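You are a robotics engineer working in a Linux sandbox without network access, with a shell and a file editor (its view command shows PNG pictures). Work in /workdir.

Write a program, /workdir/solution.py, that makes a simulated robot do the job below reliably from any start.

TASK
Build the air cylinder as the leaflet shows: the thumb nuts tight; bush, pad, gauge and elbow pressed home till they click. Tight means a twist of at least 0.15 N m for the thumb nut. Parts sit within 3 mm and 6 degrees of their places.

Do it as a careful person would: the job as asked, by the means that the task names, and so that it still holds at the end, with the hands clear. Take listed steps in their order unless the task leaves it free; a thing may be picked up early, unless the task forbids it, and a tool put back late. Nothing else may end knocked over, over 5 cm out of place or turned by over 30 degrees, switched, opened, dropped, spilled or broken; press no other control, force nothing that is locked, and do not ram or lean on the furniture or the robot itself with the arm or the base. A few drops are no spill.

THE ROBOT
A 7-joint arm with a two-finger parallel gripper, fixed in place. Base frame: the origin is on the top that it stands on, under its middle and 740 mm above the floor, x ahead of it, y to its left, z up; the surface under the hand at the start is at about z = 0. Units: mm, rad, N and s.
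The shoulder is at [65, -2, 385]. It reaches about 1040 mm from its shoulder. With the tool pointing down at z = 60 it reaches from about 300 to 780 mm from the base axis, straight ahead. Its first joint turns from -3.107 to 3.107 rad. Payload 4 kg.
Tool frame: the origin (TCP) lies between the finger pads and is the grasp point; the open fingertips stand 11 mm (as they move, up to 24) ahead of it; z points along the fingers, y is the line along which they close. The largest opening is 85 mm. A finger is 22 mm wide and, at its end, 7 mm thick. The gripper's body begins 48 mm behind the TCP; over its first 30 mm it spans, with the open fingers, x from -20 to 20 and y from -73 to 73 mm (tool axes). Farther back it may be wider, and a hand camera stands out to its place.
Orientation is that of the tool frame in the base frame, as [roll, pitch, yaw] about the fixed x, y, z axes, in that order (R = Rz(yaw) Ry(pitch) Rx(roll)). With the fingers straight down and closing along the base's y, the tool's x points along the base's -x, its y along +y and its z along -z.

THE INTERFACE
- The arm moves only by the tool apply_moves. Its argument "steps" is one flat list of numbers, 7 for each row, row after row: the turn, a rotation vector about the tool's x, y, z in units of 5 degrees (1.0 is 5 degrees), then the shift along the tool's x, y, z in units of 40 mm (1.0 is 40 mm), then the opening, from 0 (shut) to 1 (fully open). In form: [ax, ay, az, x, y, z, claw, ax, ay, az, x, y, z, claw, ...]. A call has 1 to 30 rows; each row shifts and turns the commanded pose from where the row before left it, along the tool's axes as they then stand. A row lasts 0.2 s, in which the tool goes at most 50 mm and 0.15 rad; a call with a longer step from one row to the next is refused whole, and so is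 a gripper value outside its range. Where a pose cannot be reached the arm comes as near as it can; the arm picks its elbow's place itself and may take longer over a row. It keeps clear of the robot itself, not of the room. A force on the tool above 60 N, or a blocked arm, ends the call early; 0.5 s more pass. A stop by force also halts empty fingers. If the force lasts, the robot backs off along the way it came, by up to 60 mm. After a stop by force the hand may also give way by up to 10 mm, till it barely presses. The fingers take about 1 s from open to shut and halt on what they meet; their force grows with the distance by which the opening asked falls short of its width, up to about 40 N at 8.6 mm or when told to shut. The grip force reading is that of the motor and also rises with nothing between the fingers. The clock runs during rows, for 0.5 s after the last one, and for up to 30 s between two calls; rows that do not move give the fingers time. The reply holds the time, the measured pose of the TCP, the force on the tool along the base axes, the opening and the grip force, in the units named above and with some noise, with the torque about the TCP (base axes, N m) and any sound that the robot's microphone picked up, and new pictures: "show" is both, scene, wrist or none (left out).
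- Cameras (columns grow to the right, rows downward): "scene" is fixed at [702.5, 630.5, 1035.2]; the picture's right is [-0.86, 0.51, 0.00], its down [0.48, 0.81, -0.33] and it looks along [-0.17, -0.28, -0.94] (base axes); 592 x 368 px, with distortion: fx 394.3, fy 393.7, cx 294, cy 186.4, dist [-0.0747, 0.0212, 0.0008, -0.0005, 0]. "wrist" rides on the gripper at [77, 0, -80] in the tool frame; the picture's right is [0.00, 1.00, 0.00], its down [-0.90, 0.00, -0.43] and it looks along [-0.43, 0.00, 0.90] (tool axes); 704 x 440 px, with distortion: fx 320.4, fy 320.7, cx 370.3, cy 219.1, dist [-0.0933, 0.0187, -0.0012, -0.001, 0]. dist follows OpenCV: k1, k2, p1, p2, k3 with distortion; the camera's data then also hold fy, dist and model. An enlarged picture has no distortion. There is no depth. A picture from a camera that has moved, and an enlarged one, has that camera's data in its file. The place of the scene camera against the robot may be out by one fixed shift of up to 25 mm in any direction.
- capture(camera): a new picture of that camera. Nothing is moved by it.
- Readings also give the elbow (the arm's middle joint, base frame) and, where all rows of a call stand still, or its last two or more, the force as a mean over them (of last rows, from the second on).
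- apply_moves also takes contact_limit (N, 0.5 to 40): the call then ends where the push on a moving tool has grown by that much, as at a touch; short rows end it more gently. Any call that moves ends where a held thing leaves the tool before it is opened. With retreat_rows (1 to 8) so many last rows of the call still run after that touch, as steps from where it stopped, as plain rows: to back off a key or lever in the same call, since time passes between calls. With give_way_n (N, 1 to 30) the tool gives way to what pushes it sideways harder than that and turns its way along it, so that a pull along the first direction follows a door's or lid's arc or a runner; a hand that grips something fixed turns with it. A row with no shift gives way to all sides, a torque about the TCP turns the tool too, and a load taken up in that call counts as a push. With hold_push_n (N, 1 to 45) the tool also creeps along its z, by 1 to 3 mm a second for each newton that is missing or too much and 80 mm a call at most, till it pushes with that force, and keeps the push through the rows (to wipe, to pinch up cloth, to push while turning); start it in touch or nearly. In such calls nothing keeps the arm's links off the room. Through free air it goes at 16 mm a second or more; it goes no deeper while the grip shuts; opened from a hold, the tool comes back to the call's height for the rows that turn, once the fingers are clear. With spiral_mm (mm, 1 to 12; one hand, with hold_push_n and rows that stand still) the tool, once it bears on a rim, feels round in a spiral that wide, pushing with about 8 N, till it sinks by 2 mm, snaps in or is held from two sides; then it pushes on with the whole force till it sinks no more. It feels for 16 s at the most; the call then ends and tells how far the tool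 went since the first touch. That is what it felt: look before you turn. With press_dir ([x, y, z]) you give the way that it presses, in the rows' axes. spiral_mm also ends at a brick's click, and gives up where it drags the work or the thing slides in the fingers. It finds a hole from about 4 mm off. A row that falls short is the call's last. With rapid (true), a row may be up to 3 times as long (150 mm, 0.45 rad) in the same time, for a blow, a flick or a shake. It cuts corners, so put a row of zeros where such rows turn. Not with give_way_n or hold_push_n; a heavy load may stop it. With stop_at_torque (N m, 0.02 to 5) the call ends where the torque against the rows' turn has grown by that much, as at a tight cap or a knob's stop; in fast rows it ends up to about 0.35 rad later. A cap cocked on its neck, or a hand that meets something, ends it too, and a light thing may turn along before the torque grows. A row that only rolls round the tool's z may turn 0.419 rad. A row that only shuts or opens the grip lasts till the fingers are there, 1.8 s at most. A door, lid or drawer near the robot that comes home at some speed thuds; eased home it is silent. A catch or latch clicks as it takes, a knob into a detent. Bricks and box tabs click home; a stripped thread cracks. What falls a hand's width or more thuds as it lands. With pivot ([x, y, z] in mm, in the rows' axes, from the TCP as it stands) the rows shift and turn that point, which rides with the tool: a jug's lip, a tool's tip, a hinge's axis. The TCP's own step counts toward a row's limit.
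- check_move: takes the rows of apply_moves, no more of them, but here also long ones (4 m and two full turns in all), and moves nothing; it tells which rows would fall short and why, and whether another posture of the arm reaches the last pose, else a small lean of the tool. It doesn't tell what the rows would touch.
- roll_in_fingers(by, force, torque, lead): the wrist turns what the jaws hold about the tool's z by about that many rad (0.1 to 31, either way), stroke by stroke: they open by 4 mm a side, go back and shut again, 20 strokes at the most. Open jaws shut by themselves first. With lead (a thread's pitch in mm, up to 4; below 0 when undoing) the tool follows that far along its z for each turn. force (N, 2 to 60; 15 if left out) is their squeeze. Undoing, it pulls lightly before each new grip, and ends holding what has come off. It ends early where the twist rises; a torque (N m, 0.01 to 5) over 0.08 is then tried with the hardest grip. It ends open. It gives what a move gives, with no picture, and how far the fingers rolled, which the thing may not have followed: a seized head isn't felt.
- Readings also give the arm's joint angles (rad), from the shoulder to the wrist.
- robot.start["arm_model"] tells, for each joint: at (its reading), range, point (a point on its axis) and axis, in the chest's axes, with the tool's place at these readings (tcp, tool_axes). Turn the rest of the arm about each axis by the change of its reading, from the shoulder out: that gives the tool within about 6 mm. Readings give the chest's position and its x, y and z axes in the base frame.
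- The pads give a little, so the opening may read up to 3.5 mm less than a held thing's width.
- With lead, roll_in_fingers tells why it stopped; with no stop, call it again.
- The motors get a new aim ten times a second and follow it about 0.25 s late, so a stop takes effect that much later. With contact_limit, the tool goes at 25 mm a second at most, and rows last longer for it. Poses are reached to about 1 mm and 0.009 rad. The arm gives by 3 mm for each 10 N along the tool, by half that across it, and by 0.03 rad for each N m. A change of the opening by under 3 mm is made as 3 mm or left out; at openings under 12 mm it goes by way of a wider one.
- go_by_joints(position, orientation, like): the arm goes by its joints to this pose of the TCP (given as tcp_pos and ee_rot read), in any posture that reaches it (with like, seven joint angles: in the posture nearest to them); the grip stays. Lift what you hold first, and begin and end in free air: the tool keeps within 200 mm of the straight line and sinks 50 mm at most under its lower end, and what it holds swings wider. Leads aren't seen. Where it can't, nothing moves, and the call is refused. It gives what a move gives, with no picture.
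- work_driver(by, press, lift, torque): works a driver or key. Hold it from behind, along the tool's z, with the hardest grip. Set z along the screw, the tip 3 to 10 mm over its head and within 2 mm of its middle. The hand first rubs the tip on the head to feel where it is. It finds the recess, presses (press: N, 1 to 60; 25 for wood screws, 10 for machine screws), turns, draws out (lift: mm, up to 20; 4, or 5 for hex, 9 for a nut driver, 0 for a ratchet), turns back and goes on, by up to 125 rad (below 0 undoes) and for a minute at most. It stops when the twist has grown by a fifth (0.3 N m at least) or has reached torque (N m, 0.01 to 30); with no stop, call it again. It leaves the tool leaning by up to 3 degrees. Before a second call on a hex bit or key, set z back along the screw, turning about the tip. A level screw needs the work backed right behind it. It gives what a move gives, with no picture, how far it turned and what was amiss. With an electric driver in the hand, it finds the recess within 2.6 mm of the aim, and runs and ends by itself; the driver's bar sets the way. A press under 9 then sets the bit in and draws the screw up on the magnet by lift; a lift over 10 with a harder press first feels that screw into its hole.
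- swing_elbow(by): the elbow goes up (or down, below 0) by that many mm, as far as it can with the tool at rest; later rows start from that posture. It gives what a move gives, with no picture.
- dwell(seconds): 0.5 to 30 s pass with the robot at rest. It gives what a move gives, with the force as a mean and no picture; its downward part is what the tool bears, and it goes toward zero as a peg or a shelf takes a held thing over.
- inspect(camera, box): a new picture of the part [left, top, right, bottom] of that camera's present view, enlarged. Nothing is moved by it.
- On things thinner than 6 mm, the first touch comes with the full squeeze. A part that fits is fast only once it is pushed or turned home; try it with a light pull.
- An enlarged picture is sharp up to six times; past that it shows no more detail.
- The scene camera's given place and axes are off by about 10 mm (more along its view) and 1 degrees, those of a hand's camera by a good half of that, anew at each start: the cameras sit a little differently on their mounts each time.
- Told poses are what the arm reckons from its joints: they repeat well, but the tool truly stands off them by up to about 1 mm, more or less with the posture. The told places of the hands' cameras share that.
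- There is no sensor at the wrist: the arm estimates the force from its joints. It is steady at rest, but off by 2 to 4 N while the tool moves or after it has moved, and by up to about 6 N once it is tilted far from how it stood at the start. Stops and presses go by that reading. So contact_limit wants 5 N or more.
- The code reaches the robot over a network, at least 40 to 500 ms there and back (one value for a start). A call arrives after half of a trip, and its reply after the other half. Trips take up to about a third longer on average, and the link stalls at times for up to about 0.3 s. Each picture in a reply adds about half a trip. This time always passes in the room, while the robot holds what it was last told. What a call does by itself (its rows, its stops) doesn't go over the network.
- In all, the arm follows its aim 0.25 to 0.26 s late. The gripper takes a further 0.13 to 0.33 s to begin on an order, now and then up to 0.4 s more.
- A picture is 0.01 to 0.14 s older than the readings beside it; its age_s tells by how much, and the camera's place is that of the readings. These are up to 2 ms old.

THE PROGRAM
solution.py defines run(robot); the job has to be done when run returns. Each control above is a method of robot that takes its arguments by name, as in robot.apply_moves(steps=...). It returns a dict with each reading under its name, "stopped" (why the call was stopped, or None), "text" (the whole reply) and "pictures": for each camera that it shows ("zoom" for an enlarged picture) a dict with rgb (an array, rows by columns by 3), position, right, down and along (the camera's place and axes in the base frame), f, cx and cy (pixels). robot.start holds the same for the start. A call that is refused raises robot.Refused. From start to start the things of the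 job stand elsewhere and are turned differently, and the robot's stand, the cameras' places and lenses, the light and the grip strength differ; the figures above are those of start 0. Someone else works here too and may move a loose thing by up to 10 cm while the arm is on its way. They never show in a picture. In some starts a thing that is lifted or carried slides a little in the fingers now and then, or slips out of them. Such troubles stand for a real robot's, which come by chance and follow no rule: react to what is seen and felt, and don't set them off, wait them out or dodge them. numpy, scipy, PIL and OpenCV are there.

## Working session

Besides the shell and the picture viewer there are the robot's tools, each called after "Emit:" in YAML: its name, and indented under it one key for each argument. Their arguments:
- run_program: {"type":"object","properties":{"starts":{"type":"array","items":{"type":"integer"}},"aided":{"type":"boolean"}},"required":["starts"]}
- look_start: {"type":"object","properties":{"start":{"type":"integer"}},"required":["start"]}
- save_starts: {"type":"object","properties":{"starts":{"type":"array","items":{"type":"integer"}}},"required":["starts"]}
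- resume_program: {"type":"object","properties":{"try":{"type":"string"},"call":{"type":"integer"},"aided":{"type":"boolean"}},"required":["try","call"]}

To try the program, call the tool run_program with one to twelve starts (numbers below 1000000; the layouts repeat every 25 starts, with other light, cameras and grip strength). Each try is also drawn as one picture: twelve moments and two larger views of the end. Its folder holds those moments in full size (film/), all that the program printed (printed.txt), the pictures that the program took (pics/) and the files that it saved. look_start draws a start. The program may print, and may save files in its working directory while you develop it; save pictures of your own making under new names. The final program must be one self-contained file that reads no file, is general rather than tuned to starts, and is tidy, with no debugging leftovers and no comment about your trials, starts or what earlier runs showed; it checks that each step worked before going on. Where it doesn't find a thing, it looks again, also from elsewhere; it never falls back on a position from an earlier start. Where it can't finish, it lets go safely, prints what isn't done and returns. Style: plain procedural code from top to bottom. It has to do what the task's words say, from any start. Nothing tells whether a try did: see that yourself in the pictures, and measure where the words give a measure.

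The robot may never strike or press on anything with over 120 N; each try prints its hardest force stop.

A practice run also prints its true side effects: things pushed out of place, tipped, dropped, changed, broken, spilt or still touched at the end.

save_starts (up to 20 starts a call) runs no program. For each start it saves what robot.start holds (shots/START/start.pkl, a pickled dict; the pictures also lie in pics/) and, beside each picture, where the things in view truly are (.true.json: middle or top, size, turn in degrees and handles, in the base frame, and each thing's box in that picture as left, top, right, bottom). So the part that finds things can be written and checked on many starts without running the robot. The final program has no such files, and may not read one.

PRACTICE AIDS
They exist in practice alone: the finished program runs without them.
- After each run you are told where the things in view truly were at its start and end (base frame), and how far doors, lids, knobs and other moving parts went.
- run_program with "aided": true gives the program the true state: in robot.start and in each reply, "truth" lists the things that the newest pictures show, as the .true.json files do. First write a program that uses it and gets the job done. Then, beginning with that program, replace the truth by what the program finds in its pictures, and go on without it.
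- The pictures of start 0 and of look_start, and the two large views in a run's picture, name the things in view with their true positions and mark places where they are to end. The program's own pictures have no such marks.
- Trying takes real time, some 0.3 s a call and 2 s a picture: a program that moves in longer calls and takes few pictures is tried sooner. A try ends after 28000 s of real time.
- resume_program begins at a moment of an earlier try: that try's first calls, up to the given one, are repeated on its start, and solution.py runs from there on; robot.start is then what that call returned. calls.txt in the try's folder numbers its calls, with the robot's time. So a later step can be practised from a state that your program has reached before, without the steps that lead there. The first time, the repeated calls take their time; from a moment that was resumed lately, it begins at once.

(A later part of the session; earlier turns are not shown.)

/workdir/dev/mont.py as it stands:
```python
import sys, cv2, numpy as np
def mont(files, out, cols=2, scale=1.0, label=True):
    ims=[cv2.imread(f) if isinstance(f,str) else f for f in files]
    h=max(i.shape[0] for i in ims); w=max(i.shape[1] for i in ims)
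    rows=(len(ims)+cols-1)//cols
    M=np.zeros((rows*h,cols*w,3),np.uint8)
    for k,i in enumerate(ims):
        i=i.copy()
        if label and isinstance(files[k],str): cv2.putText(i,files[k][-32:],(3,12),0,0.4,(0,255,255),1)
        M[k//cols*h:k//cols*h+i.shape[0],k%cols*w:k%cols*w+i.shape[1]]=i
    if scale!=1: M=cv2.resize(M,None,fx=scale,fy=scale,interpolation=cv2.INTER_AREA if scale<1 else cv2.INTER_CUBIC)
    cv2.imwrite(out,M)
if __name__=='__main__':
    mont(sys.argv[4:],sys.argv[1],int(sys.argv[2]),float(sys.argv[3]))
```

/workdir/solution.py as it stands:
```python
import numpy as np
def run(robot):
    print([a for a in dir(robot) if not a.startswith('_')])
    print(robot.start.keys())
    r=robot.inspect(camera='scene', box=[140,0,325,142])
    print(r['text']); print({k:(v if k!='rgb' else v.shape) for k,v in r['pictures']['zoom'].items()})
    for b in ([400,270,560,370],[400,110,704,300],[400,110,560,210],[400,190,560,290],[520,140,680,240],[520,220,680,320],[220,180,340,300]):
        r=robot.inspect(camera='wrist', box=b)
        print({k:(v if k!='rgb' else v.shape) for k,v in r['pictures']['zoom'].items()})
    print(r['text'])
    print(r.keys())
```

View /workdir/dev/m1.png

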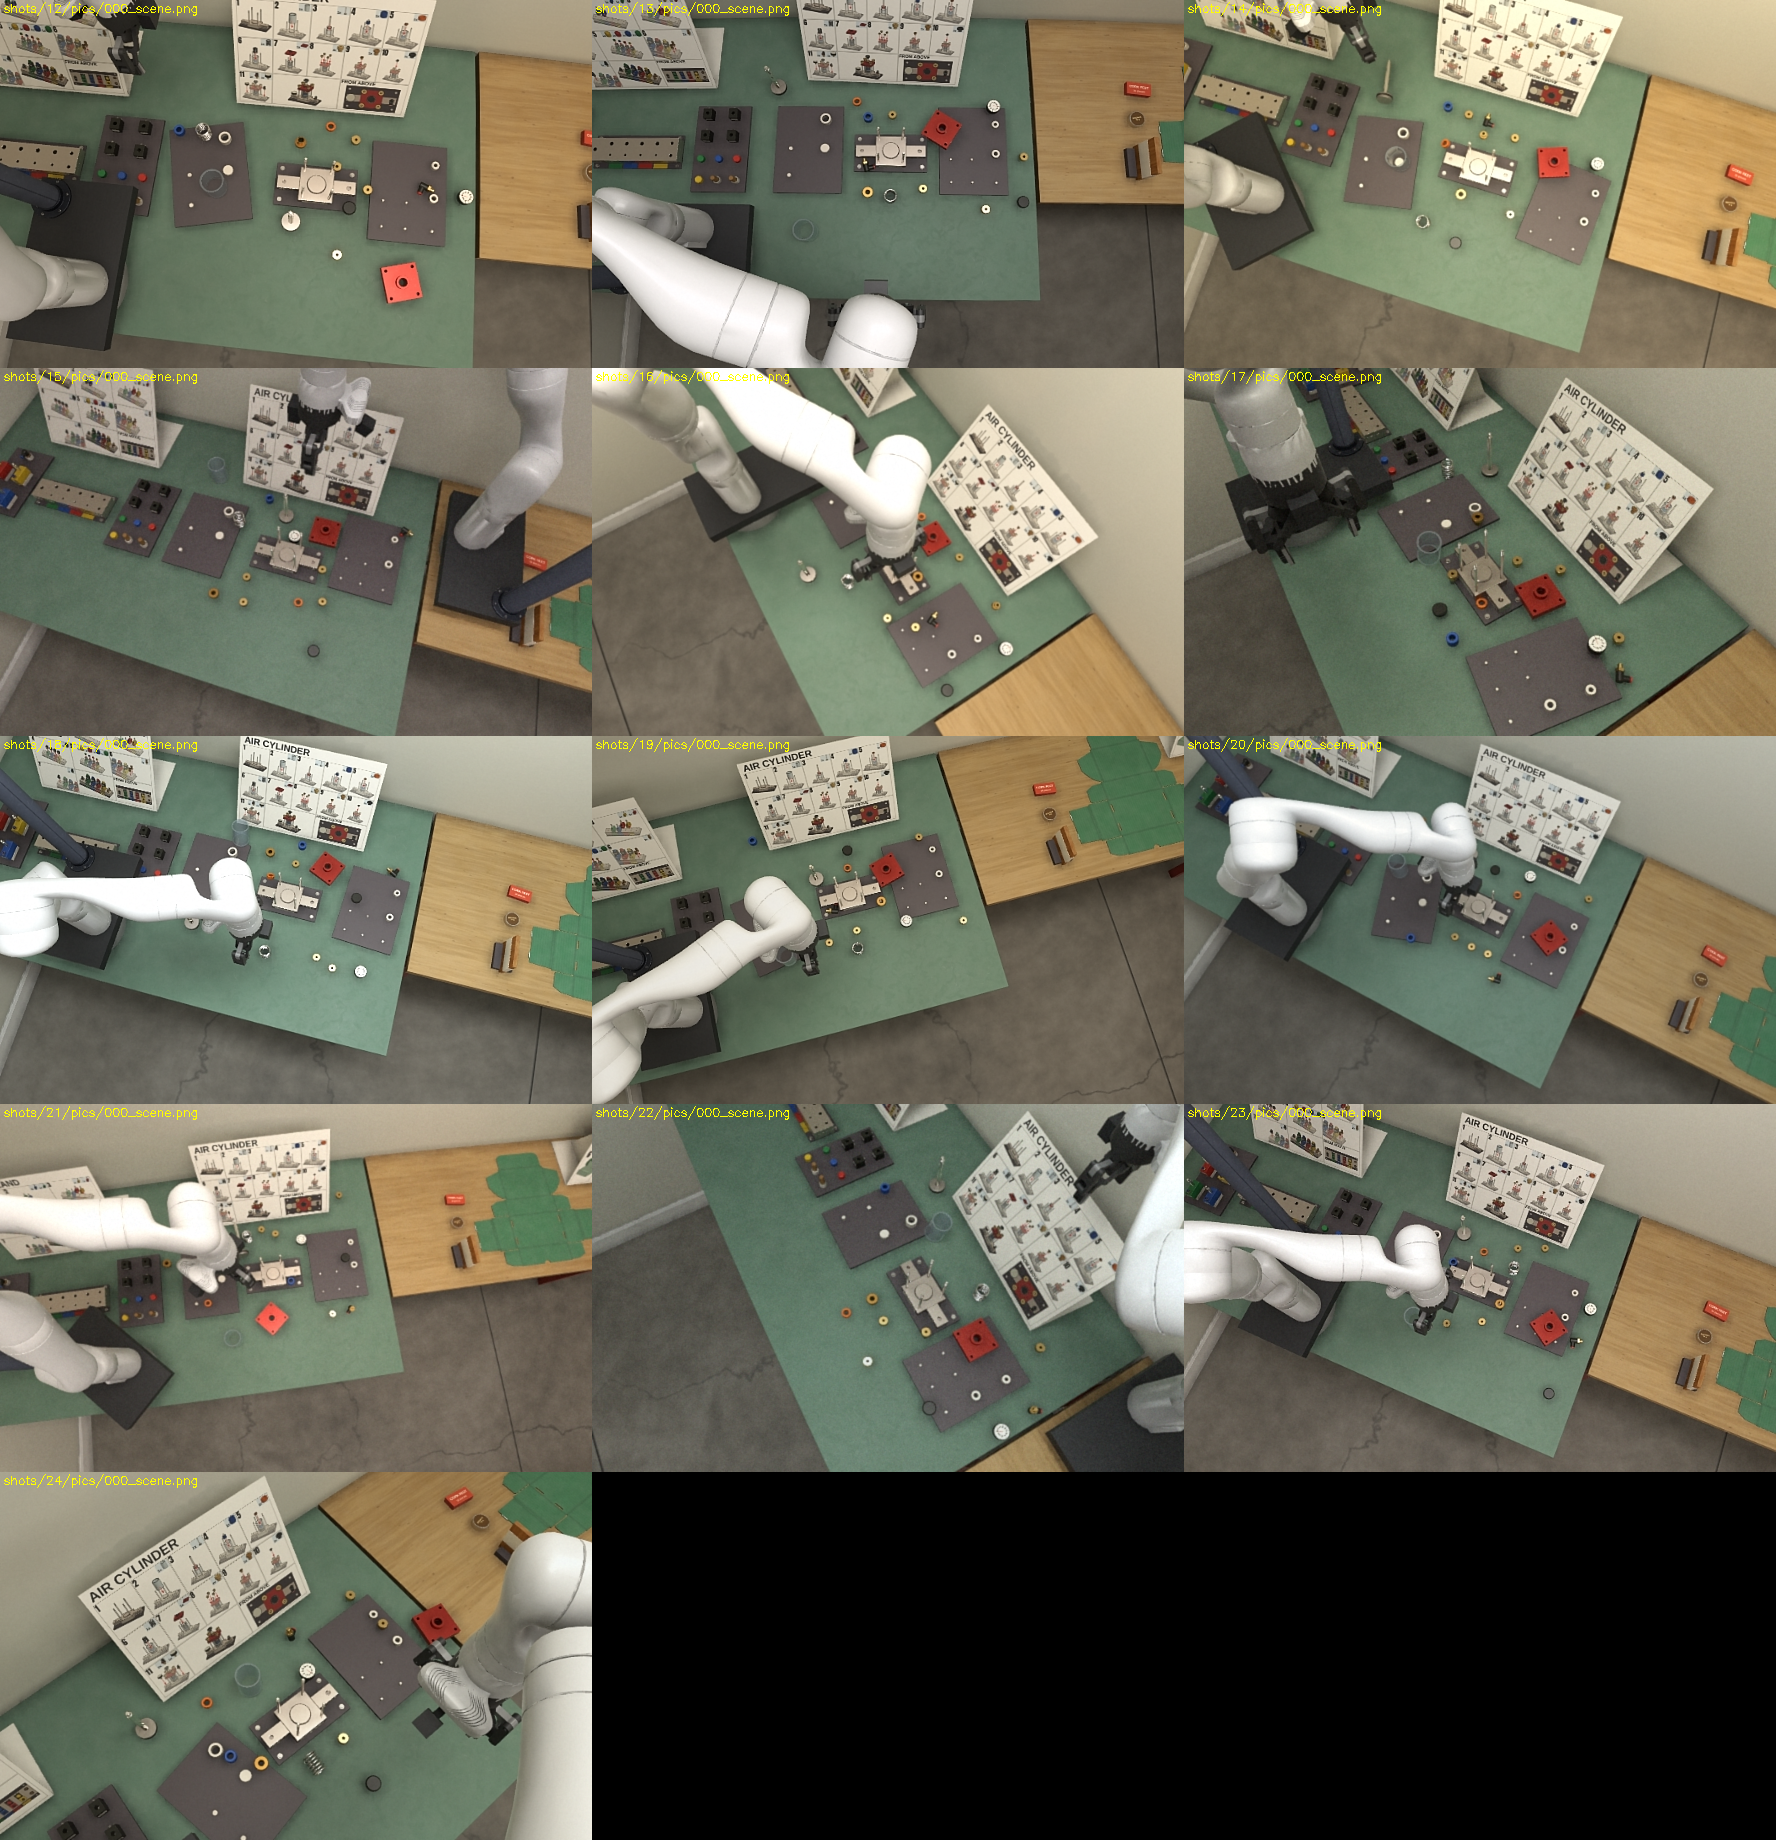

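```bash
cd /workdir && ls -R runs/004_start1 | head -60; cat runs/004_start1/calls.txt; python3 - <<'E'
import cv2,glob
fs=sorted(glob.glob('runs/004_start1/pics/*zoom*.png'))
print(fs)
ims=[cv2.rotate(cv2.imread(f),cv2.ROTATE_90_COUNTERCLOCKWISE) for f in fs[2:3]]
cv2.imwrite('dev/a.png',cv2.resize(ims[0],None,fx=1.5,fy=1.5))
E
```

```text
runs/004_start1:
calls.txt
film
film.png
pics
printed.txt
solution.py

runs/004_start1/film:
00_0s.png
01_0s.png
02_0s.png
03_5s.png
04_5s.png
05_5s.png
06_5s.png
07_5s.png
08_5s.png
09_6s.png
10_6s.png
11_6s.png

runs/004_start1/pics:
000_scene.json
000_scene.png
000_wrist.json
000_wrist.png
001_zoom.json
001_zoom.png
002_zoom.json
002_zoom.png
003_zoom.json
003_zoom.png
004_zoom.json
004_zoom.png
005_zoom.json
005_zoom.png
006_zoom.json
006_zoom.png
007_zoom.json
007_zoom.png
008_zoom.json
008_zoom.png
1 0.3 s inspect
2 1.0 s inspect
3 1.8 s inspect
4 2.5 s inspect
5 3.2 s inspect
6 3.9 s inspect
7 4.6 s inspect
8 5.4 s inspect
['runs/004_start1/pics/001_zoom.png', 'runs/004_start1/pics/002_zoom.png', 'runs/004_start1/pics/003_zoom.png', 'runs/004_start1/pics/004_zoom.png', 'runs/004_start1/pics/005_zoom.png', 'runs/004_start1/pics/006_zoom.png', 'runs/004_start1/pics/007_zoom.png', 'runs/004_start1/pics/008_zoom.png']
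```

View /workdir/dev/a.png

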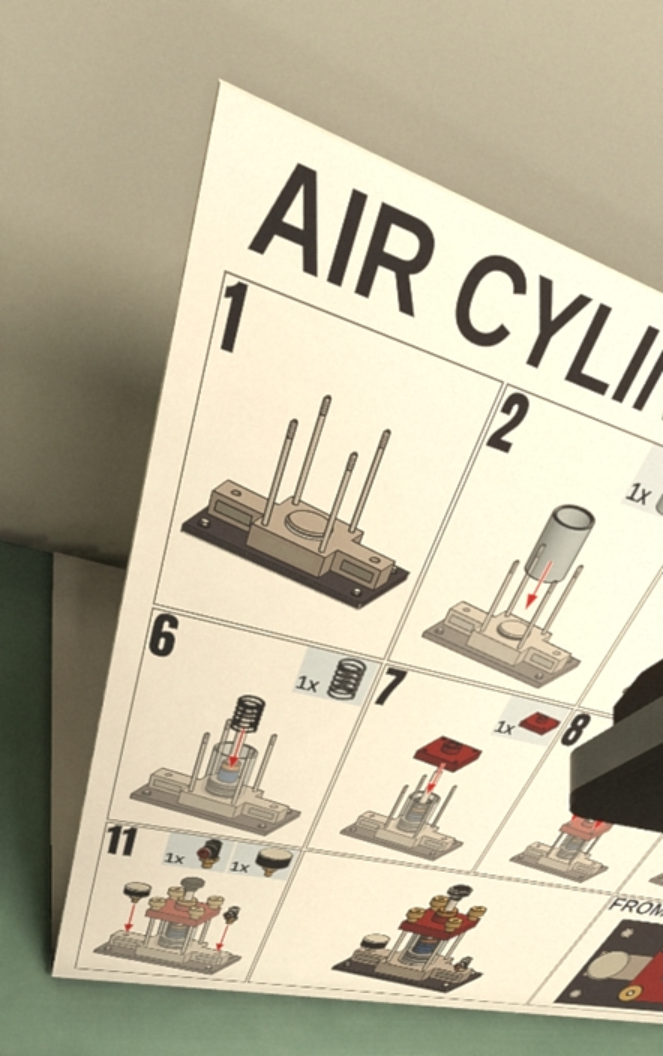

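```bash
cd /workdir && cat > dev/lib0.py <<'E'
import numpy as np, cv2, pickle
from scipy.spatial.transform import Rotation as Rot
S={}
def pose(r): return np.array(r['tcp_pos'],float), Rot.from_euler('xyz',r['ee_rot']).as_matrix()
def rows_to(p0,R0,p1,R1,claw,step=45,ang=0.14):
    rv=Rot.from_matrix(R0.T@R1).as_rotvec()
    n=max(1,int(np.ceil(max(np.linalg.norm(p1-p0)/step,np.linalg.norm(rv)/ang))))
    out=[];R=R0
    for i in range(n):
        out.append(list(np.degrees(rv/n)/5)+list(R.T@(p1-p0)/n/40)+[claw])
        R=R@Rot.from_rotvec(rv/n).as_matrix()
    return out
def goto(robot,p,R,claw=1,**kw):
    for it in range(2):
        p0,R0=pose(S['r'])
        rows=rows_to(p0,R0,np.array(p,float),R,claw)
        for i in range(0,len(rows),30):
            S['r']=robot.apply_moves(steps=[float(x) for r in rows[i:i+30] for x in r],**kw)
        p0,R0=pose(S['r'])
        print('goto',np.round(p,1),np.round(p0-p,1),np.round(Rot.from_matrix(R0.T@R).as_rotvec(),3),S['r']['stopped'],S['r']['joint angles'])
        if np.linalg.norm(p0-p)<2: break
    return S['r']
def down(yaw): return Rot.from_euler('z',yaw).as_matrix()@np.diag([-1.,1,-1])
CAMP=np.array([77,0,-80.]); CAMR=np.array([[0,1,0],[-0.9025,0,-0.4307],[-0.4307,0,0.9025]]).T
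def cam_pose(c,t,dn):
    a=np.array(t,float)-c; a/=np.linalg.norm(a)
    d=np.array(dn,float); d-=a*(d@a); d/=np.linalg.norm(d)
    Rc=np.c_[np.cross(d,a),d,a]
    R=Rc@CAMR.T
    return np.array(c)-R@CAMP,R
E
cat dev/lib0.py > solution.py; cat >> solution.py <<'E'
def run(robot):
    S['r']=robot.start
    goto(robot,[373,300,400],down(0))
    # camera on the far side of hand so that picture is upright
    p,R=cam_pose(np.array([373,380,400.]),[373,570,140],[0,0,-1])
    print(p,R)
    r=goto(robot,p,R,show='both')
    print(r['text'])
    for b in ([100,0,640,340],[130,40,330,165],[270,40,470,165],[410,40,610,165],[150,130,350,255],[280,130,480,255],[400,130,600,255],[170,200,370,325],[360,200,560,325]):
        r=robot.inspect(camera='wrist', box=b)
E
```

```text
(no output)
```

Emit:
run_program:
  starts: [1]

```text
start 1: the program ran to its end; ended at 15 s after 11 calls; force stops 0; side effects: none; picture: runs/005_start1/film.png
truly, at the start (base frame, mm): clear barrel middle [399.0, 201.0, 39.0], turned 48.0 degrees; piston middle [353.0, 388.0, 66.0], turned 167.0 degrees; stop tube middle [0.0, 441.0, 10.0], turned 167.0 degrees; bumper ring middle [291.0, 392.0, 5.0], turned 119.0 degrees; return spring middle [222.0, 97.0, 22.0], turned -86.0 degrees; front cap middle [742.0, 283.0, 17.0], turned 76.0 degrees; thumb nut middle [644.0, 83.0, 11.0], turned -16.0 degrees; thumb nut middle [410.0, 386.0, 11.0], turned 82.0 degrees; thumb nut middle [362.0, 56.0, 11.0], turned 21.0 degrees; thumb nut middle [626.0, 484.0, 11.0], turned -156.0 degrees; guide bush middle [280.0, 183.0, 13.0], turned 14.0 degrees; rod pad middle [543.0, 137.0, 10.0], turned 178.0 degrees; small gauge middle [565.0, 275.0, 26.0], turned 89.0 degrees;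 port elbow middle [491.0, 105.0, 19.0], turned -27.0 degrees; air cylinder leaflet middle [373.0, 594.0, 133.0], turned 0.0 degrees; piston board middle [148.0, 287.0, 14.0], turned 0.0 degrees
truly, at the end (base frame, mm): piston middle [353.0, 388.0, 66.0], turned 167.0 degrees; stop tube middle [0.0, 441.0, 10.0], turned 167.0 degrees; bumper ring middle [291.0, 392.0, 5.0], turned 119.0 degrees; front cap middle [742.0, 283.0, 17.0], turned 76.0 degrees; thumb nut middle [644.0, 83.0, 11.0], turned -16.0 degrees; thumb nut middle [410.0, 386.0, 11.0], turned 82.0 degrees; thumb nut middle [362.0, 56.0, 11.0], turned 21.0 degrees; thumb nut middle [626.0, 484.0, 11.0], turned -156.0 degrees; rod pad middle [543.0, 137.0, 10.0], turned 178.0 degrees; small gauge middle [565.0, 275.0, 26.0], turned 89.0 degrees; port elbow middle [491.0, 105.0, 19.0], turned -27.0 degrees; air cylinder leaflet middle [373.0, 594.0, 133.0], turned 0.0 degrees; nut board middle [584.0, 304.0, 11.0], turned -3.0 degrees; piston board middle [148.0, 287.0, 14.0], turned 0.0 degrees
goto [373 300 400] [-1.1 -0.1 -0.2] [ 0.002  0.    -0.002] None [0.805, 0.307, 0.059, 1.51, -0.019, 1.325, 2.396]
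[373.         413.87828986 294.2580063 ] [[ 0.          1.          0.        ]
 [ 0.47455034  0.          0.88023333]
 [ 0.88023333  0.         -0.47455034]]
goto [373.  413.9 294.3] [ 0.9 -0.7 -0.3] [-0.003  0.001  0.002] None [0.344, 0.593, -0.101, 2.19, -1.768, 0.909, 2.751]
clock: 7.1
tcp_pos: [373.9, 413.2, 294.0]
ee_rot: [3.14, -1.075, 1.576]
wrist_force: [2.6, 3.2, 0.9]
torque: [-0.4, 0.29, 0.31]
grip_width: 85.2
finger_force: 0.1
joint angles: [0.344, 0.593, -0.101, 2.19, -1.768, 0.909, 2.751]
elbow: [283.0, 74.1, 733.9]
joints allow a turn about the tool's z of: [6.283, -0.349]
chest position: [-0.0, 0.1, 384.9]
chest axes: [[1.0, 0.0, 0.0], [0.0, 1.0, 0.0], [0.0, 0.0, 1.0]]
```

```bash
cd /workdir && ls runs/005_start1/pics/*.png; python3 dev/mont.py dev/a.png 2 1 $(ls runs/005_start1/pics/*zoom.png | head -9)
```

```text
runs/005_start1/pics/000_scene.png
runs/005_start1/pics/000_wrist.png
runs/005_start1/pics/002_scene.png
runs/005_start1/pics/002_wrist.png
runs/005_start1/pics/003_zoom.png
runs/005_start1/pics/004_zoom.png
runs/005_start1/pics/005_zoom.png
runs/005_start1/pics/006_zoom.png
runs/005_start1/pics/007_zoom.png
runs/005_start1/pics/008_zoom.png
runs/005_start1/pics/009_zoom.png
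runs/005_start1/pics/011_zoom.png
runs/005_start1/pics/012_zoom.png
```

View /workdir/dev/a.png

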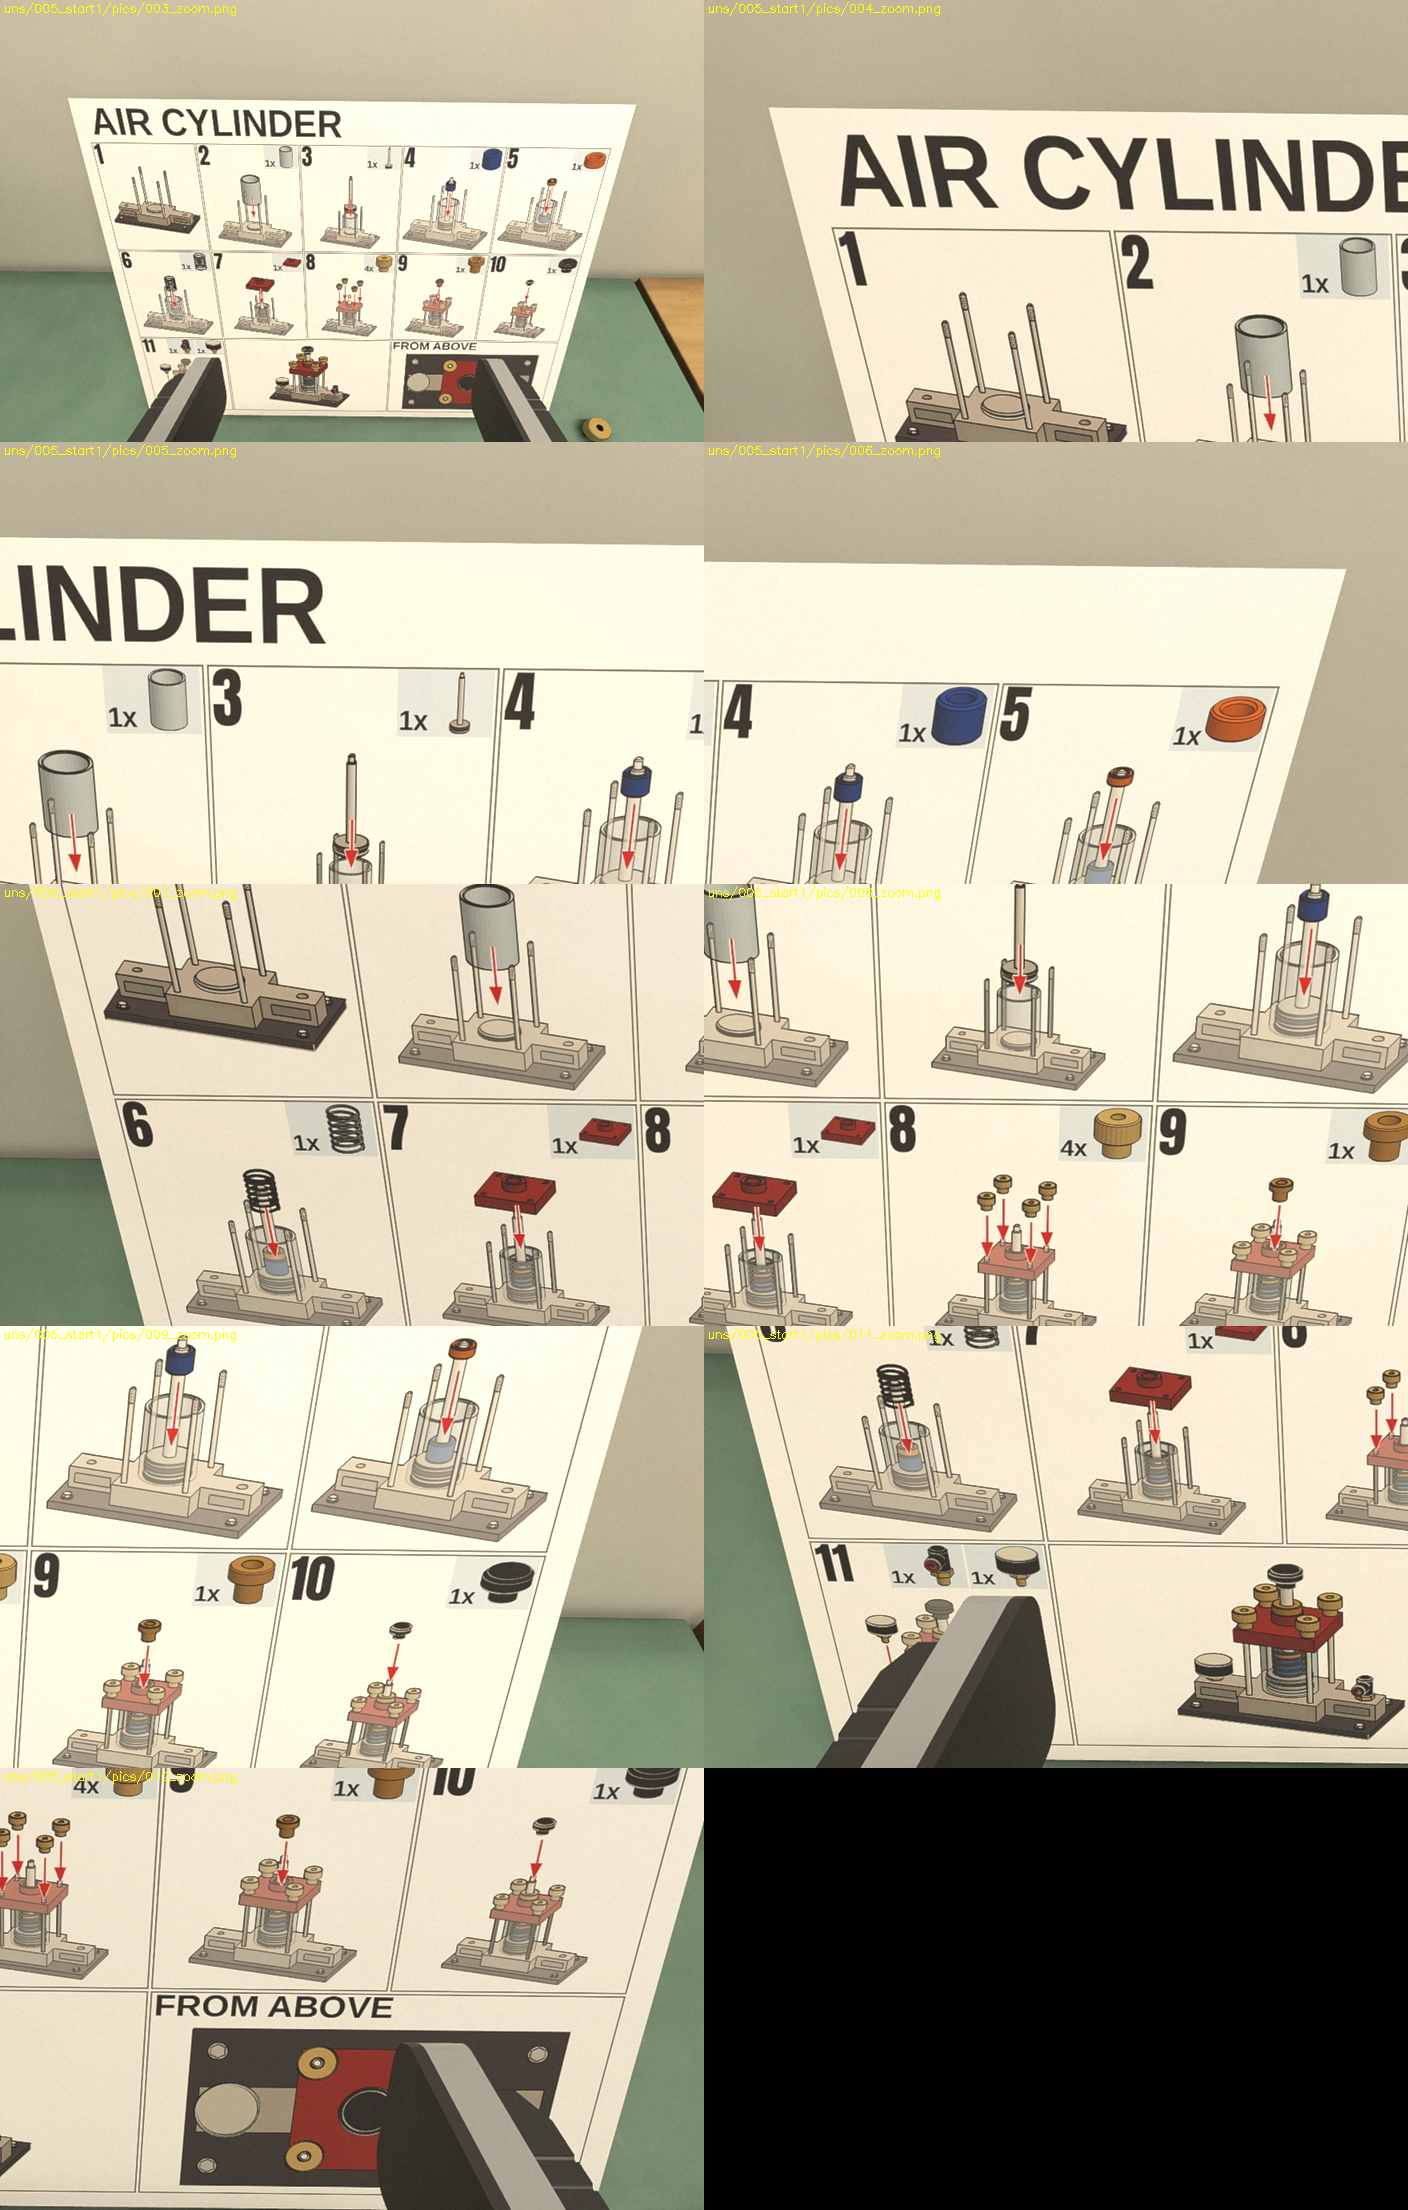

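```bash
cd /workdir && cat >> dev/lib0.py <<'E'
def proj(pic,P):
    d=np.atleast_2d(P)-pic['position']
    x=d@pic['right']/(d@pic['along']); y=d@pic['down']/(d@pic['along'])
    if 'dist' in pic:
        k1,k2,p1,p2,k3=pic['dist']; r2=x*x+y*y; g=1+k1*r2+k2*r2*r2+k3*r2**3
        x,y=x*g+2*p1*x*y+p2*(r2+2*x*x),y*g+p1*(r2+2*y*y)+2*p2*x*y
    return np.c_[x*pic['f']+pic['cx'],y*pic.get('fy',pic['f'])+pic['cy']]
def zoom(robot,pic,P,w):
    u,v=proj(pic,np.array(P,float))[0]
    H,W=pic['rgb'].shape[:2]; h=w*H/W
    l=np.clip(u-w/2,0,W-w); t=np.clip(v-h/2,0,H-h)
    return robot.inspect(camera='wrist',box=[int(l),int(t),int(l+w),int(t+h)])
E
cat dev/lib0.py > solution.py; cat >> solution.py <<'E'
def run(robot):
    S['r']=robot.start
    goto(robot,[373,300,400],down(0))
    p,R=cam_pose(np.array([373,380,400.]),[373,500,60],[0,0,-1])
    r=goto(robot,p,R,show='wrist'); pic=r['pictures']['wrist']
    zoom(robot,pic,[490,525,45],160)
    zoom(robot,pic,[350,525,45],120)
    zoom(robot,pic,[230,525,45],120)
    goto(robot,[373,300,400],down(np.pi/2))
    p,R=cam_pose(np.array([365,60,230.]),[365,290,-40],[0,0,-1])
    r=goto(robot,p,R,show='wrist'); pic=r['pictures']['wrist']
    zoom(robot,pic,[365,287,50],330)
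    zoom(robot,pic,[300,287,30],120)
    zoom(robot,pic,[430,287,30],120)
    zoom(robot,pic,[365,287,100],150)
    p,R=cam_pose(np.array([365,270,330.]),[365,250,0],[0,-1,0])
    r=goto(robot,p,R,show='wrist'); pic=r['pictures']['wrist']
    zoom(robot,pic,[365,287,50],280)
    print(r['truth'])
E
```

```text
(no output)
```

Emit:
run_program:
  starts: [1]
  aided: true

```text
start 1: the program ran to its end; ended at 35 s after 14 calls; force stops 0; side effects: none; picture: runs/006_start1/film.png
truly, at the start (base frame, mm): clear barrel middle [399.0, 201.0, 39.0], turned 48.0 degrees; piston middle [353.0, 388.0, 66.0], turned 167.0 degrees; stop tube middle [0.0, 441.0, 10.0], turned 167.0 degrees; bumper ring middle [291.0, 392.0, 5.0], turned 119.0 degrees; return spring middle [222.0, 97.0, 22.0], turned -86.0 degrees; front cap middle [742.0, 283.0, 17.0], turned 76.0 degrees; thumb nut middle [644.0, 83.0, 11.0], turned -16.0 degrees; thumb nut middle [410.0, 386.0, 11.0], turned 82.0 degrees; thumb nut middle [362.0, 56.0, 11.0], turned 21.0 degrees; thumb nut middle [626.0, 484.0, 11.0], turned -156.0 degrees; guide bush middle [280.0, 183.0, 13.0], turned 14.0 degrees; rod pad middle [543.0, 137.0, 10.0], turned 178.0 degrees; small gauge middle [565.0, 275.0, 26.0], turned 89.0 degrees; port elbow middle [491.0, 105.0, 19.0], turned -27.0 degrees; air cylinder leaflet middle [373.0, 594.0, 133.0], turned 0.0 degrees; piston board middle [148.0, 287.0, 14.0], turned 0.0 degrees
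truly, at the end (base frame, mm): clear barrel middle [399.0, 201.0, 39.0], turned 48.0 degrees; piston middle [353.0, 388.0, 66.0], turned 167.0 degrees; stop tube middle [0.0, 441.0, 10.0], turned 167.0 degrees; bumper ring middle [291.0, 392.0, 5.0], turned 119.0 degrees; return spring middle [222.0, 97.0, 22.0], turned -86.0 degrees; front cap middle [742.0, 283.0, 17.0], turned 76.0 degrees; thumb nut middle [644.0, 83.0, 11.0], turned -16.0 degrees; thumb nut middle [410.0, 386.0, 11.0], turned 82.0 degrees; thumb nut middle [362.0, 56.0, 11.0], turned 21.0 degrees; thumb nut middle [626.0, 484.0, 11.0], turned -156.0 degrees; guide bush middle [280.0, 183.0, 13.0], turned 14.0 degrees; rod pad middle [543.0, 137.0, 10.0], turned 178.0 degrees; small gauge middle [565.0, 275.0, 26.0], turned 89.0 degrees; port elbow middle [491.0, 105.0, 19.0], turned -27.0 degrees; piston board middle [148.0, 287.0, 14.0], turned 0.0 degrees; nut board middle [584.0, 304.0, 11.0], turned -3.0 degrees
.043 -0.002 -1.608] None [1.972, 0.147, 1.44, 2.527, 1.183, -0.126, -2.306]
goto [365.  101.7 127.1] [  5.1 120.8 165.9] [ 1.042e+00 -1.000e-03 -1.607e+00] None [1.972, 0.147, 1.44, 2.527, 1.183, -0.126, -2.306]
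goto [365.  228.7 226.9] [ 0.8 -0.7  0.3] [0.006 0.004 0.008] None [0.449, 0.367, 0.12, 2.194, 2.363, -0.588, -1.244]
[{'name': 'clear barrel', 'centre': [399.0, 201.0, 39.0], 'size': [54.0, 54.0, 70.0], 'yaw': 48.0, 'tilt': 10, 'foot_top_z': [-2.0, 80.0]}, {'name': 'piston', 'centre': [353.0, 388.0, 66.0], 'size': [45.0, 45.0, 131.0], 'yaw': 167.0, 'tilt': 0, 'foot_top_z': [0.0, 131.0]}, {'name': 'stop tube', 'centre': [0.0, 441.0, 10.0], 'size': [25.0, 25.0, 20.0], 'yaw': 167.0, 'tilt': 0, 'foot_top_z': [0.0, 20.0]}, {'name': 'bumper ring', 'centre': [291.0, 392.0, 5.0], 'size': [23.0, 23.0, 10.0], 'yaw': 119.0, 'tilt': 0, 'foot_top_z': [0.0, 10.0]}, {'name': 'return spring', 'centre': [222.0, 97.0, 22.0], 'size': [33.0, 33.0, 43.0], 'yaw': -86.0, 'tilt': 0, 'foot_top_z': [0.0, 43.0]}, {'name': 'front cap', 'centre': [742.0, 283.0, 17.0], 'size': [80.0, 80.0, 34.0], 'yaw': 76.0, 'tilt': 0, 'foot_top_z': [0.0, 34.0]}, {'name': 'thumb nut', 'centre': [644.0, 83.0, 11.0], 'size': [22.0, 22.0, 21.0], 'yaw': -16.0, 'tilt': 0, 'foot_top_z': [0.0, 21.0]}, {'name': 'thumb nut', 'centre': [410.0, 386.0, 11.0], 'size': [22.0, 22.0, 21.0], 'yaw': 82.0, 'tilt': 180, 'foot_top_z': [0.0, 21.0]}, {'name': 'thumb nut', 'centre': [362.0, 56.0, 11.0], 'size': [22.0, 22.0, 21.0], 'yaw': 21.0, 'tilt': 0, 'foot_top_z': [0.0, 21.0]}, {'name': 'thumb nut', 'centre': [626.0, 484.0, 11.0], 'size': [22.0, 22.0, 21.0], 'yaw': -156.0, 'tilt': 0, 'foot_top_z': [0.0, 21.0]}, {'name': 'guide bush', 'centre': [280.0, 183.0, 13.0], 'size': [28.0, 28.0, 25.0], 'yaw': 14.0, 'tilt': 0, 'foot_top_z': [0.0, 25.0]}, {'name': 'rod pad', 'centre': [543.0, 137.0, 10.0], 'size': [32.0, 32.0, 20.0], 'yaw': 178.0, 'tilt': 0, 'foot_top_z': [0.0, 20.0]}, {'name': 'small gauge', 'centre': [565.0, 275.0, 26.0], 'size':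 [36.0, 36.0, 34.0], 'yaw': 89.0, 'tilt': 0, 'foot_top_z': [9.0, 43.0]}, {'name': 'port elbow', 'centre': [491.0, 105.0, 19.0], 'size': [19.0, 27.0, 37.0], 'yaw': -27.0, 'tilt': 180, 'foot_top_z': [0.0, 37.0]}, {'name': 'piston board', 'centre': [148.0, 287.0, 14.0], 'size': [184.0, 244.0, 27.0], 'yaw': 0.0, 'tilt': 0, 'foot_top_z': [0.0, 27.0]}, {'name': 'nut board', 'centre': [584.0, 304.0, 11.0], 'size': [184.0, 244.0, 21.0], 'yaw': -3.0, 'tilt': 0, 'foot_top_z': [0.0, 21.0]}]
```

```bash
cd /workdir && head -c 1500 runs/006_start1/printed.txt; fs=$(ls runs/006_start1/pics/*zoom.png); python3 dev/mont.py dev/a.png 2 1 $(echo "$fs" | sed -n '1p;2p;3p;8p')
```

```text
goto [373 300 400] [-1.1 -0.1 -0.2] [ 0.002  0.    -0.002] None [0.805, 0.307, 0.059, 1.51, -0.019, 1.325, 2.396]
goto [373. 382. 289.] [ 0.6 -0.2 -0.1] [-0.002  0.001 -0.005] None [0.468, 0.433, -0.01, 2.108, -1.354, 0.695, 2.232]
goto [373 300 400] [-0.5  1.3  0.7] [-0.004 -0.005  0.005] None [1.271, 0.353, 0.716, 1.52, -0.227, 1.356, -2.103]
goto [365.  101.7 127.1] [  5.2 120.7 165.9] [ 1.043 -0.002 -1.608] None [1.972, 0.147, 1.44, 2.527, 1.183, -0.126, -2.306]
goto [365.  101.7 127.1] [  5.1 120.8 165.9] [ 1.042e+00 -1.000e-03 -1.607e+00] None [1.972, 0.147, 1.44, 2.527, 1.183, -0.126, -2.306]
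goto [365.  228.7 226.9] [ 0.8 -0.7  0.3] [0.006 0.004 0.008] None [0.449, 0.367, 0.12, 2.194, 2.363, -0.588, -1.244]
[{'name': 'clear barrel', 'centre': [399.0, 201.0, 39.0], 'size': [54.0, 54.0, 70.0], 'yaw': 48.0, 'tilt': 10, 'foot_top_z': [-2.0, 80.0]}, {'name': 'piston', 'centre': [353.0, 388.0, 66.0], 'size': [45.0, 45.0, 131.0], 'yaw': 167.0, 'tilt': 0, 'foot_top_z': [0.0, 131.0]}, {'name': 'stop tube', 'centre': [0.0, 441.0, 10.0], 'size': [25.0, 25.0, 20.0], 'yaw': 167.0, 'tilt': 0, 'foot_top_z': [0.0, 20.0]}, {'name': 'bumper ring', 'centre': [291.0, 392.0, 5.0], 'size': [23.0, 23.0, 10.0], 'yaw': 119.0, 'tilt': 0, 'foot_top_z': [0.0, 10.0]}, {'name': 'return spring', 'centre': [222.0, 97.0, 22.0], 'size': [33.0, 33.0, 43.0], 'yaw': -86.0, 'tilt': 0, 'foot_top_z': [0.0, 43.0]}, {'name': 'front cap', 'centre': [742.0, 283.0, 17.0], 'size': [80.0, 80.0, 34.0], 'yaw': 76.0,
```

View /workdir/dev/a.png

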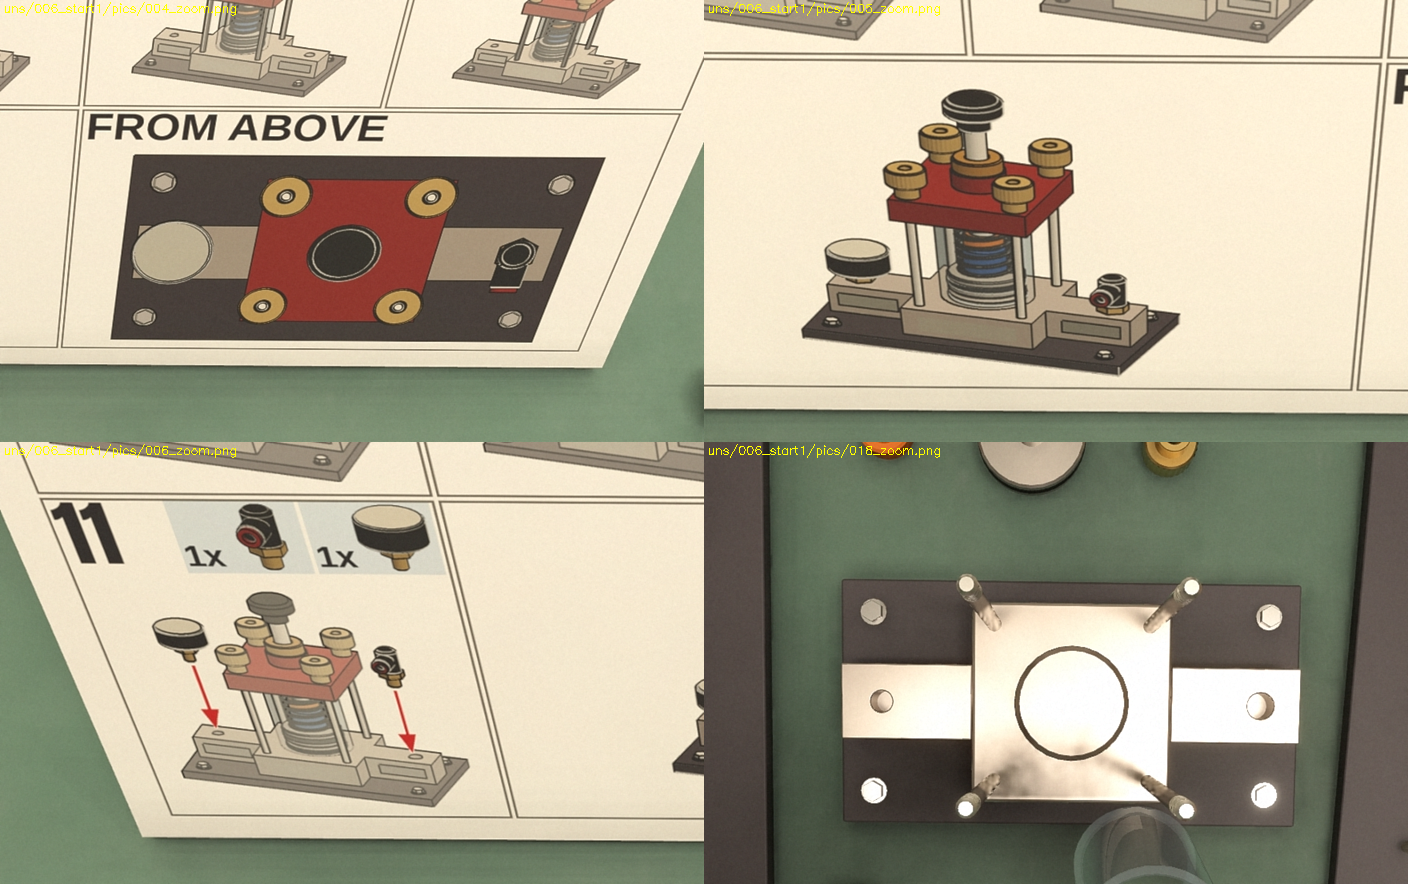

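View /workdir/runs/006_start1/film.png

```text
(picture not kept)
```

```bash
cd /workdir && cat dev/lib0.py > solution.py; cat >> solution.py <<'E'
import time,os
def run(robot):
    print(os.getcwd(), os.cpu_count(), time.time())
    S['r']=robot.start
    def show(tag,p=None,R=None):
        r=S['r']; p0,R0=pose(r)
        print(tag,r['clock'],p0 if p is None else np.round(p0-p,1),None if R is None else np.round(Rot.from_matrix(R0@R.T).as_rotvec(),3),r['wrist_force'],r['torque'],r['grip_width'],r['finger_force'],r['joint angles'],r['stopped'])
    t=time.time()
    goto(robot,[400,200,330],down(0))
    goto(robot,[400,200,330],down(-1.3))
    goto(robot,[400,200,330],down(-2.6))
    p=np.array([400,200,250.]);R=down(-2.6)
    goto(robot,p,R); show('a',p,R)
    for i in range(2):
        S['r']=robot.apply_moves(steps=[0,0,0,0,0,0,1]); show('still',p,R)
    for i in range(3):
        goto(robot,p,R); show('corr',p,R)
    for i in range(6):
        S['r']=robot.apply_moves(steps=[0,0,0,0.3/40,0,0,1]); show('x+.3',p,R)
    for i in range(4):
        S['r']=robot.apply_moves(steps=[0,0,0,-0.3/40,0,0,1]); show('x-.3',p,R)
    for i in range(3):
        S['r']=robot.apply_moves(steps=[0,0,0,0,0,10/40,1]); show('z+10',p,R)
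    for i in range(3):
        S['r']=robot.apply_moves(steps=[0,0,0,0,0,-10/40,1]); show('z-10',p,R)
    for c in (0.7,0.5,0.3,0.2,0.1,0,0.5):
        S['r']=robot.apply_moves(steps=[0,0,0,0,0,0,c]); show('claw%.1f'%c,p,R)
    print(time.time()-t)
    t=time.time()
    r=robot.check_move(steps=[0,0,0,10,0,0,1, 0,0,0,3,0,0,1]); print(r)
    r=robot.go_by_joints(position=[400,100,300],orientation=[3.1416,0,0.3],like=[0.3,0.3,0,1.7,0,1.1,0]); print(r['text'])
    print(time.time()-t);t=time.time()
    for i in range(3): r=robot.capture(camera='wrist')
    print(time.time()-t,r['text'],r.keys())
    t=time.time(); a=np.random.rand(1000,1000); a@a; print(time.time()-t)
E
```

```text
(no output)
```

Emit:
run_program:
  starts: [1]

```text
start 1: the program ran to its end; ended at 55 s after 37 calls; force stops 0; side effects: none; picture: runs/007_start1/film.png
truly, at the start (base frame, mm): clear barrel middle [399.0, 201.0, 39.0], turned 48.0 degrees; piston middle [353.0, 388.0, 66.0], turned 167.0 degrees; stop tube middle [0.0, 441.0, 10.0], turned 167.0 degrees; bumper ring middle [291.0, 392.0, 5.0], turned 119.0 degrees; return spring middle [222.0, 97.0, 22.0], turned -86.0 degrees; front cap middle [742.0, 283.0, 17.0], turned 76.0 degrees; thumb nut middle [644.0, 83.0, 11.0], turned -16.0 degrees; thumb nut middle [410.0, 386.0, 11.0], turned 82.0 degrees; thumb nut middle [362.0, 56.0, 11.0], turned 21.0 degrees; thumb nut middle [626.0, 484.0, 11.0], turned -156.0 degrees; guide bush middle [280.0, 183.0, 13.0], turned 14.0 degrees; rod pad middle [543.0, 137.0, 10.0], turned 178.0 degrees; small gauge middle [565.0, 275.0, 26.0], turned 89.0 degrees; port elbow middle [491.0, 105.0, 19.0], turned -27.0 degrees; air cylinder leaflet middle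 [373.0, 594.0, 133.0], turned 0.0 degrees; piston board middle [148.0, 287.0, 14.0], turned 0.0 degrees
truly, at the end (base frame, mm): clear barrel middle [399.0, 201.0, 39.0], turned 48.0 degrees; piston middle [353.0, 388.0, 66.0], turned 167.0 degrees; stop tube middle [0.0, 441.0, 10.0], turned 167.0 degrees; bumper ring middle [291.0, 392.0, 5.0], turned 119.0 degrees; return spring middle [222.0, 97.0, 22.0], turned -86.0 degrees; front cap middle [742.0, 283.0, 17.0], turned 76.0 degrees; thumb nut middle [644.0, 83.0, 11.0], turned -16.0 degrees; thumb nut middle [410.0, 386.0, 11.0], turned 82.0 degrees; thumb nut middle [362.0, 56.0, 11.0], turned 21.0 degrees; thumb nut middle [626.0, 484.0, 11.0], turned -156.0 degrees; guide bush middle [280.0, 183.0, 13.0], turned 14.0 degrees; rod pad middle [543.0, 137.0, 10.0], turned 178.0 degrees; small gauge middle [565.0, 275.0, 26.0], turned 89.0 degrees; port elbow middle [491.0, 105.0, 19.0], turned -27.0 degrees; nut board middle [584.0, 304.0, 11.0], turned -3.0 degrees; piston board middle [148.0, 287.0, 14.0], turned 0.0 degrees
04 -0.008] [-0.1, 0.0, 0.8] [0.04, 0.0, 0.06] 85.2 0.0 [0.927, 0.487, 0.545, 1.969, -0.347, 0.778, 0.351] None
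z-10 34.3 [  0.5   0.3 -19.4] [-0.002 -0.004 -0.008] [0.2, -0.2, 0.6] [0.03, 0.08, -0.02] 85.2 0.1 [0.935, 0.468, 0.553, 1.958, -0.33, 0.803, 0.337] None
z-10 35.6 [ 0.4  0.2 -9.6] [-0.002 -0.004 -0.008] [-1.0, -0.6, 0.3] [0.08, -0.08, -0.01] 85.2 0.1 [0.942, 0.449, 0.562, 1.946, -0.314, 0.831, 0.323] None
z-10 36.8 [0.8 0.1 0.5] [-0.003 -0.002 -0.008] [-0.7, 0.3, 0.2] [-0.14, -0.04, -0.14] 85.2 0.1 [0.949, 0.431, 0.569, 1.93, -0.297, 0.862, 0.307] None
claw0.7 38.4 [0.9 0.2 0.7] [-0.002 -0.004 -0.008] [-0.7, 0.2, 0.1] [-0.13, -0.04, -0.15] 59.2 0.1 [0.949, 0.431, 0.569, 1.93, -0.297, 0.862, 0.307] None
claw0.5 40.0 [0.9 0.2 0.7] [-0.002 -0.004 -0.008] [-0.7, 0.4, 0.1] [-0.14, -0.03, -0.15] 42.4 0.1 [0.949, 0.431, 0.569, 1.93, -0.297, 0.862, 0.307] None
claw0.3 41.8 [0.9 0.2 0.7] [-0.002 -0.004 -0.008] [-0.8, 0.4, 0.0] [-0.14, -0.05, -0.14] 25.2 0.1 [0.949, 0.431, 0.569, 1.93, -0.297, 0.862, 0.307] None
claw0.2 43.5 [0.9 0.2 0.7] [-0.002 -0.004 -0.008] [-0.8, 0.4, 0.0] [-0.14, -0.06, -0.15] 17.2 0.1 [0.949, 0.431, 0.569, 1.93, -0.297, 0.862, 0.307] None
claw0.1 45.0 [0.9 0.2 0.6] [-0.002 -0.004 -0.008] [-0.6, 0.2, 0.1] [-0.12, -0.03, -0.15] 8.8 0.0 [0.949, 0.431, 0.569, 1.93, -0.297, 0.862, 0.307] None
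claw0.0 46.6 [0.9 0.2 0.6] [-0.002 -0.004 -0.008] [-0.8, 0.3, -0.1] [-0.13, -0.06, -0.15] 0.0 27.7 [0.949, 0.431, 0.569, 1.93, -0.297, 0.862, 0.307] None
claw0.5 48.7 [0.8 0.2 0.5] [-0.002 -0.004 -0.008] [-0.7, 0.2, 0.0] [-0.12, -0.04, -0.16] 42.8 0.1 [0.949, 0.431, 0.569, 1.93, -0.297, 0.862, 0.307] None
34.64226698875427
{'stopped': None, 'text': 'would fall short: row 1, 2 (row 1: joint 4 at its end (1 is at the shoulder); short by 80.0 mm and 0.0 rad; no clear posture reaches the last pose from here)', 'would fall short': 'row 1, 2 (row 1: joint 4 at its end (1 is at the shoulder); short by 80.0 mm and 0.0 rad; no clear posture reaches the last pose from here)', 'pictures': {}}
clock: 52.5
tcp_pos: [400.3, 99.7, 300.7]
ee_rot: [3.137, -0.002, 0.302]
wrist_force: [-1.1, -0.3, 0.0]
torque: [-0.03, 0.03, -0.04]
grip_width: 42.8
finger_force: 0.0
joint angles: [0.161, 0.244, -0.154, 1.953, 0.052, 0.946, -0.037]
elbow: [160.9, 11.1, 793.1]
chest position: [-0.0, 0.1, 384.9]
chest axes: [[1.0, 0.0, 0.0], [0.0, 1.0, 0.0], [0.0, 0.0, 1.0]]
3.484644889831543
4.059505224227905 taken dict_keys(['stopped', 'text', 'taken', 'pictures'])
0.043590545654296875
```

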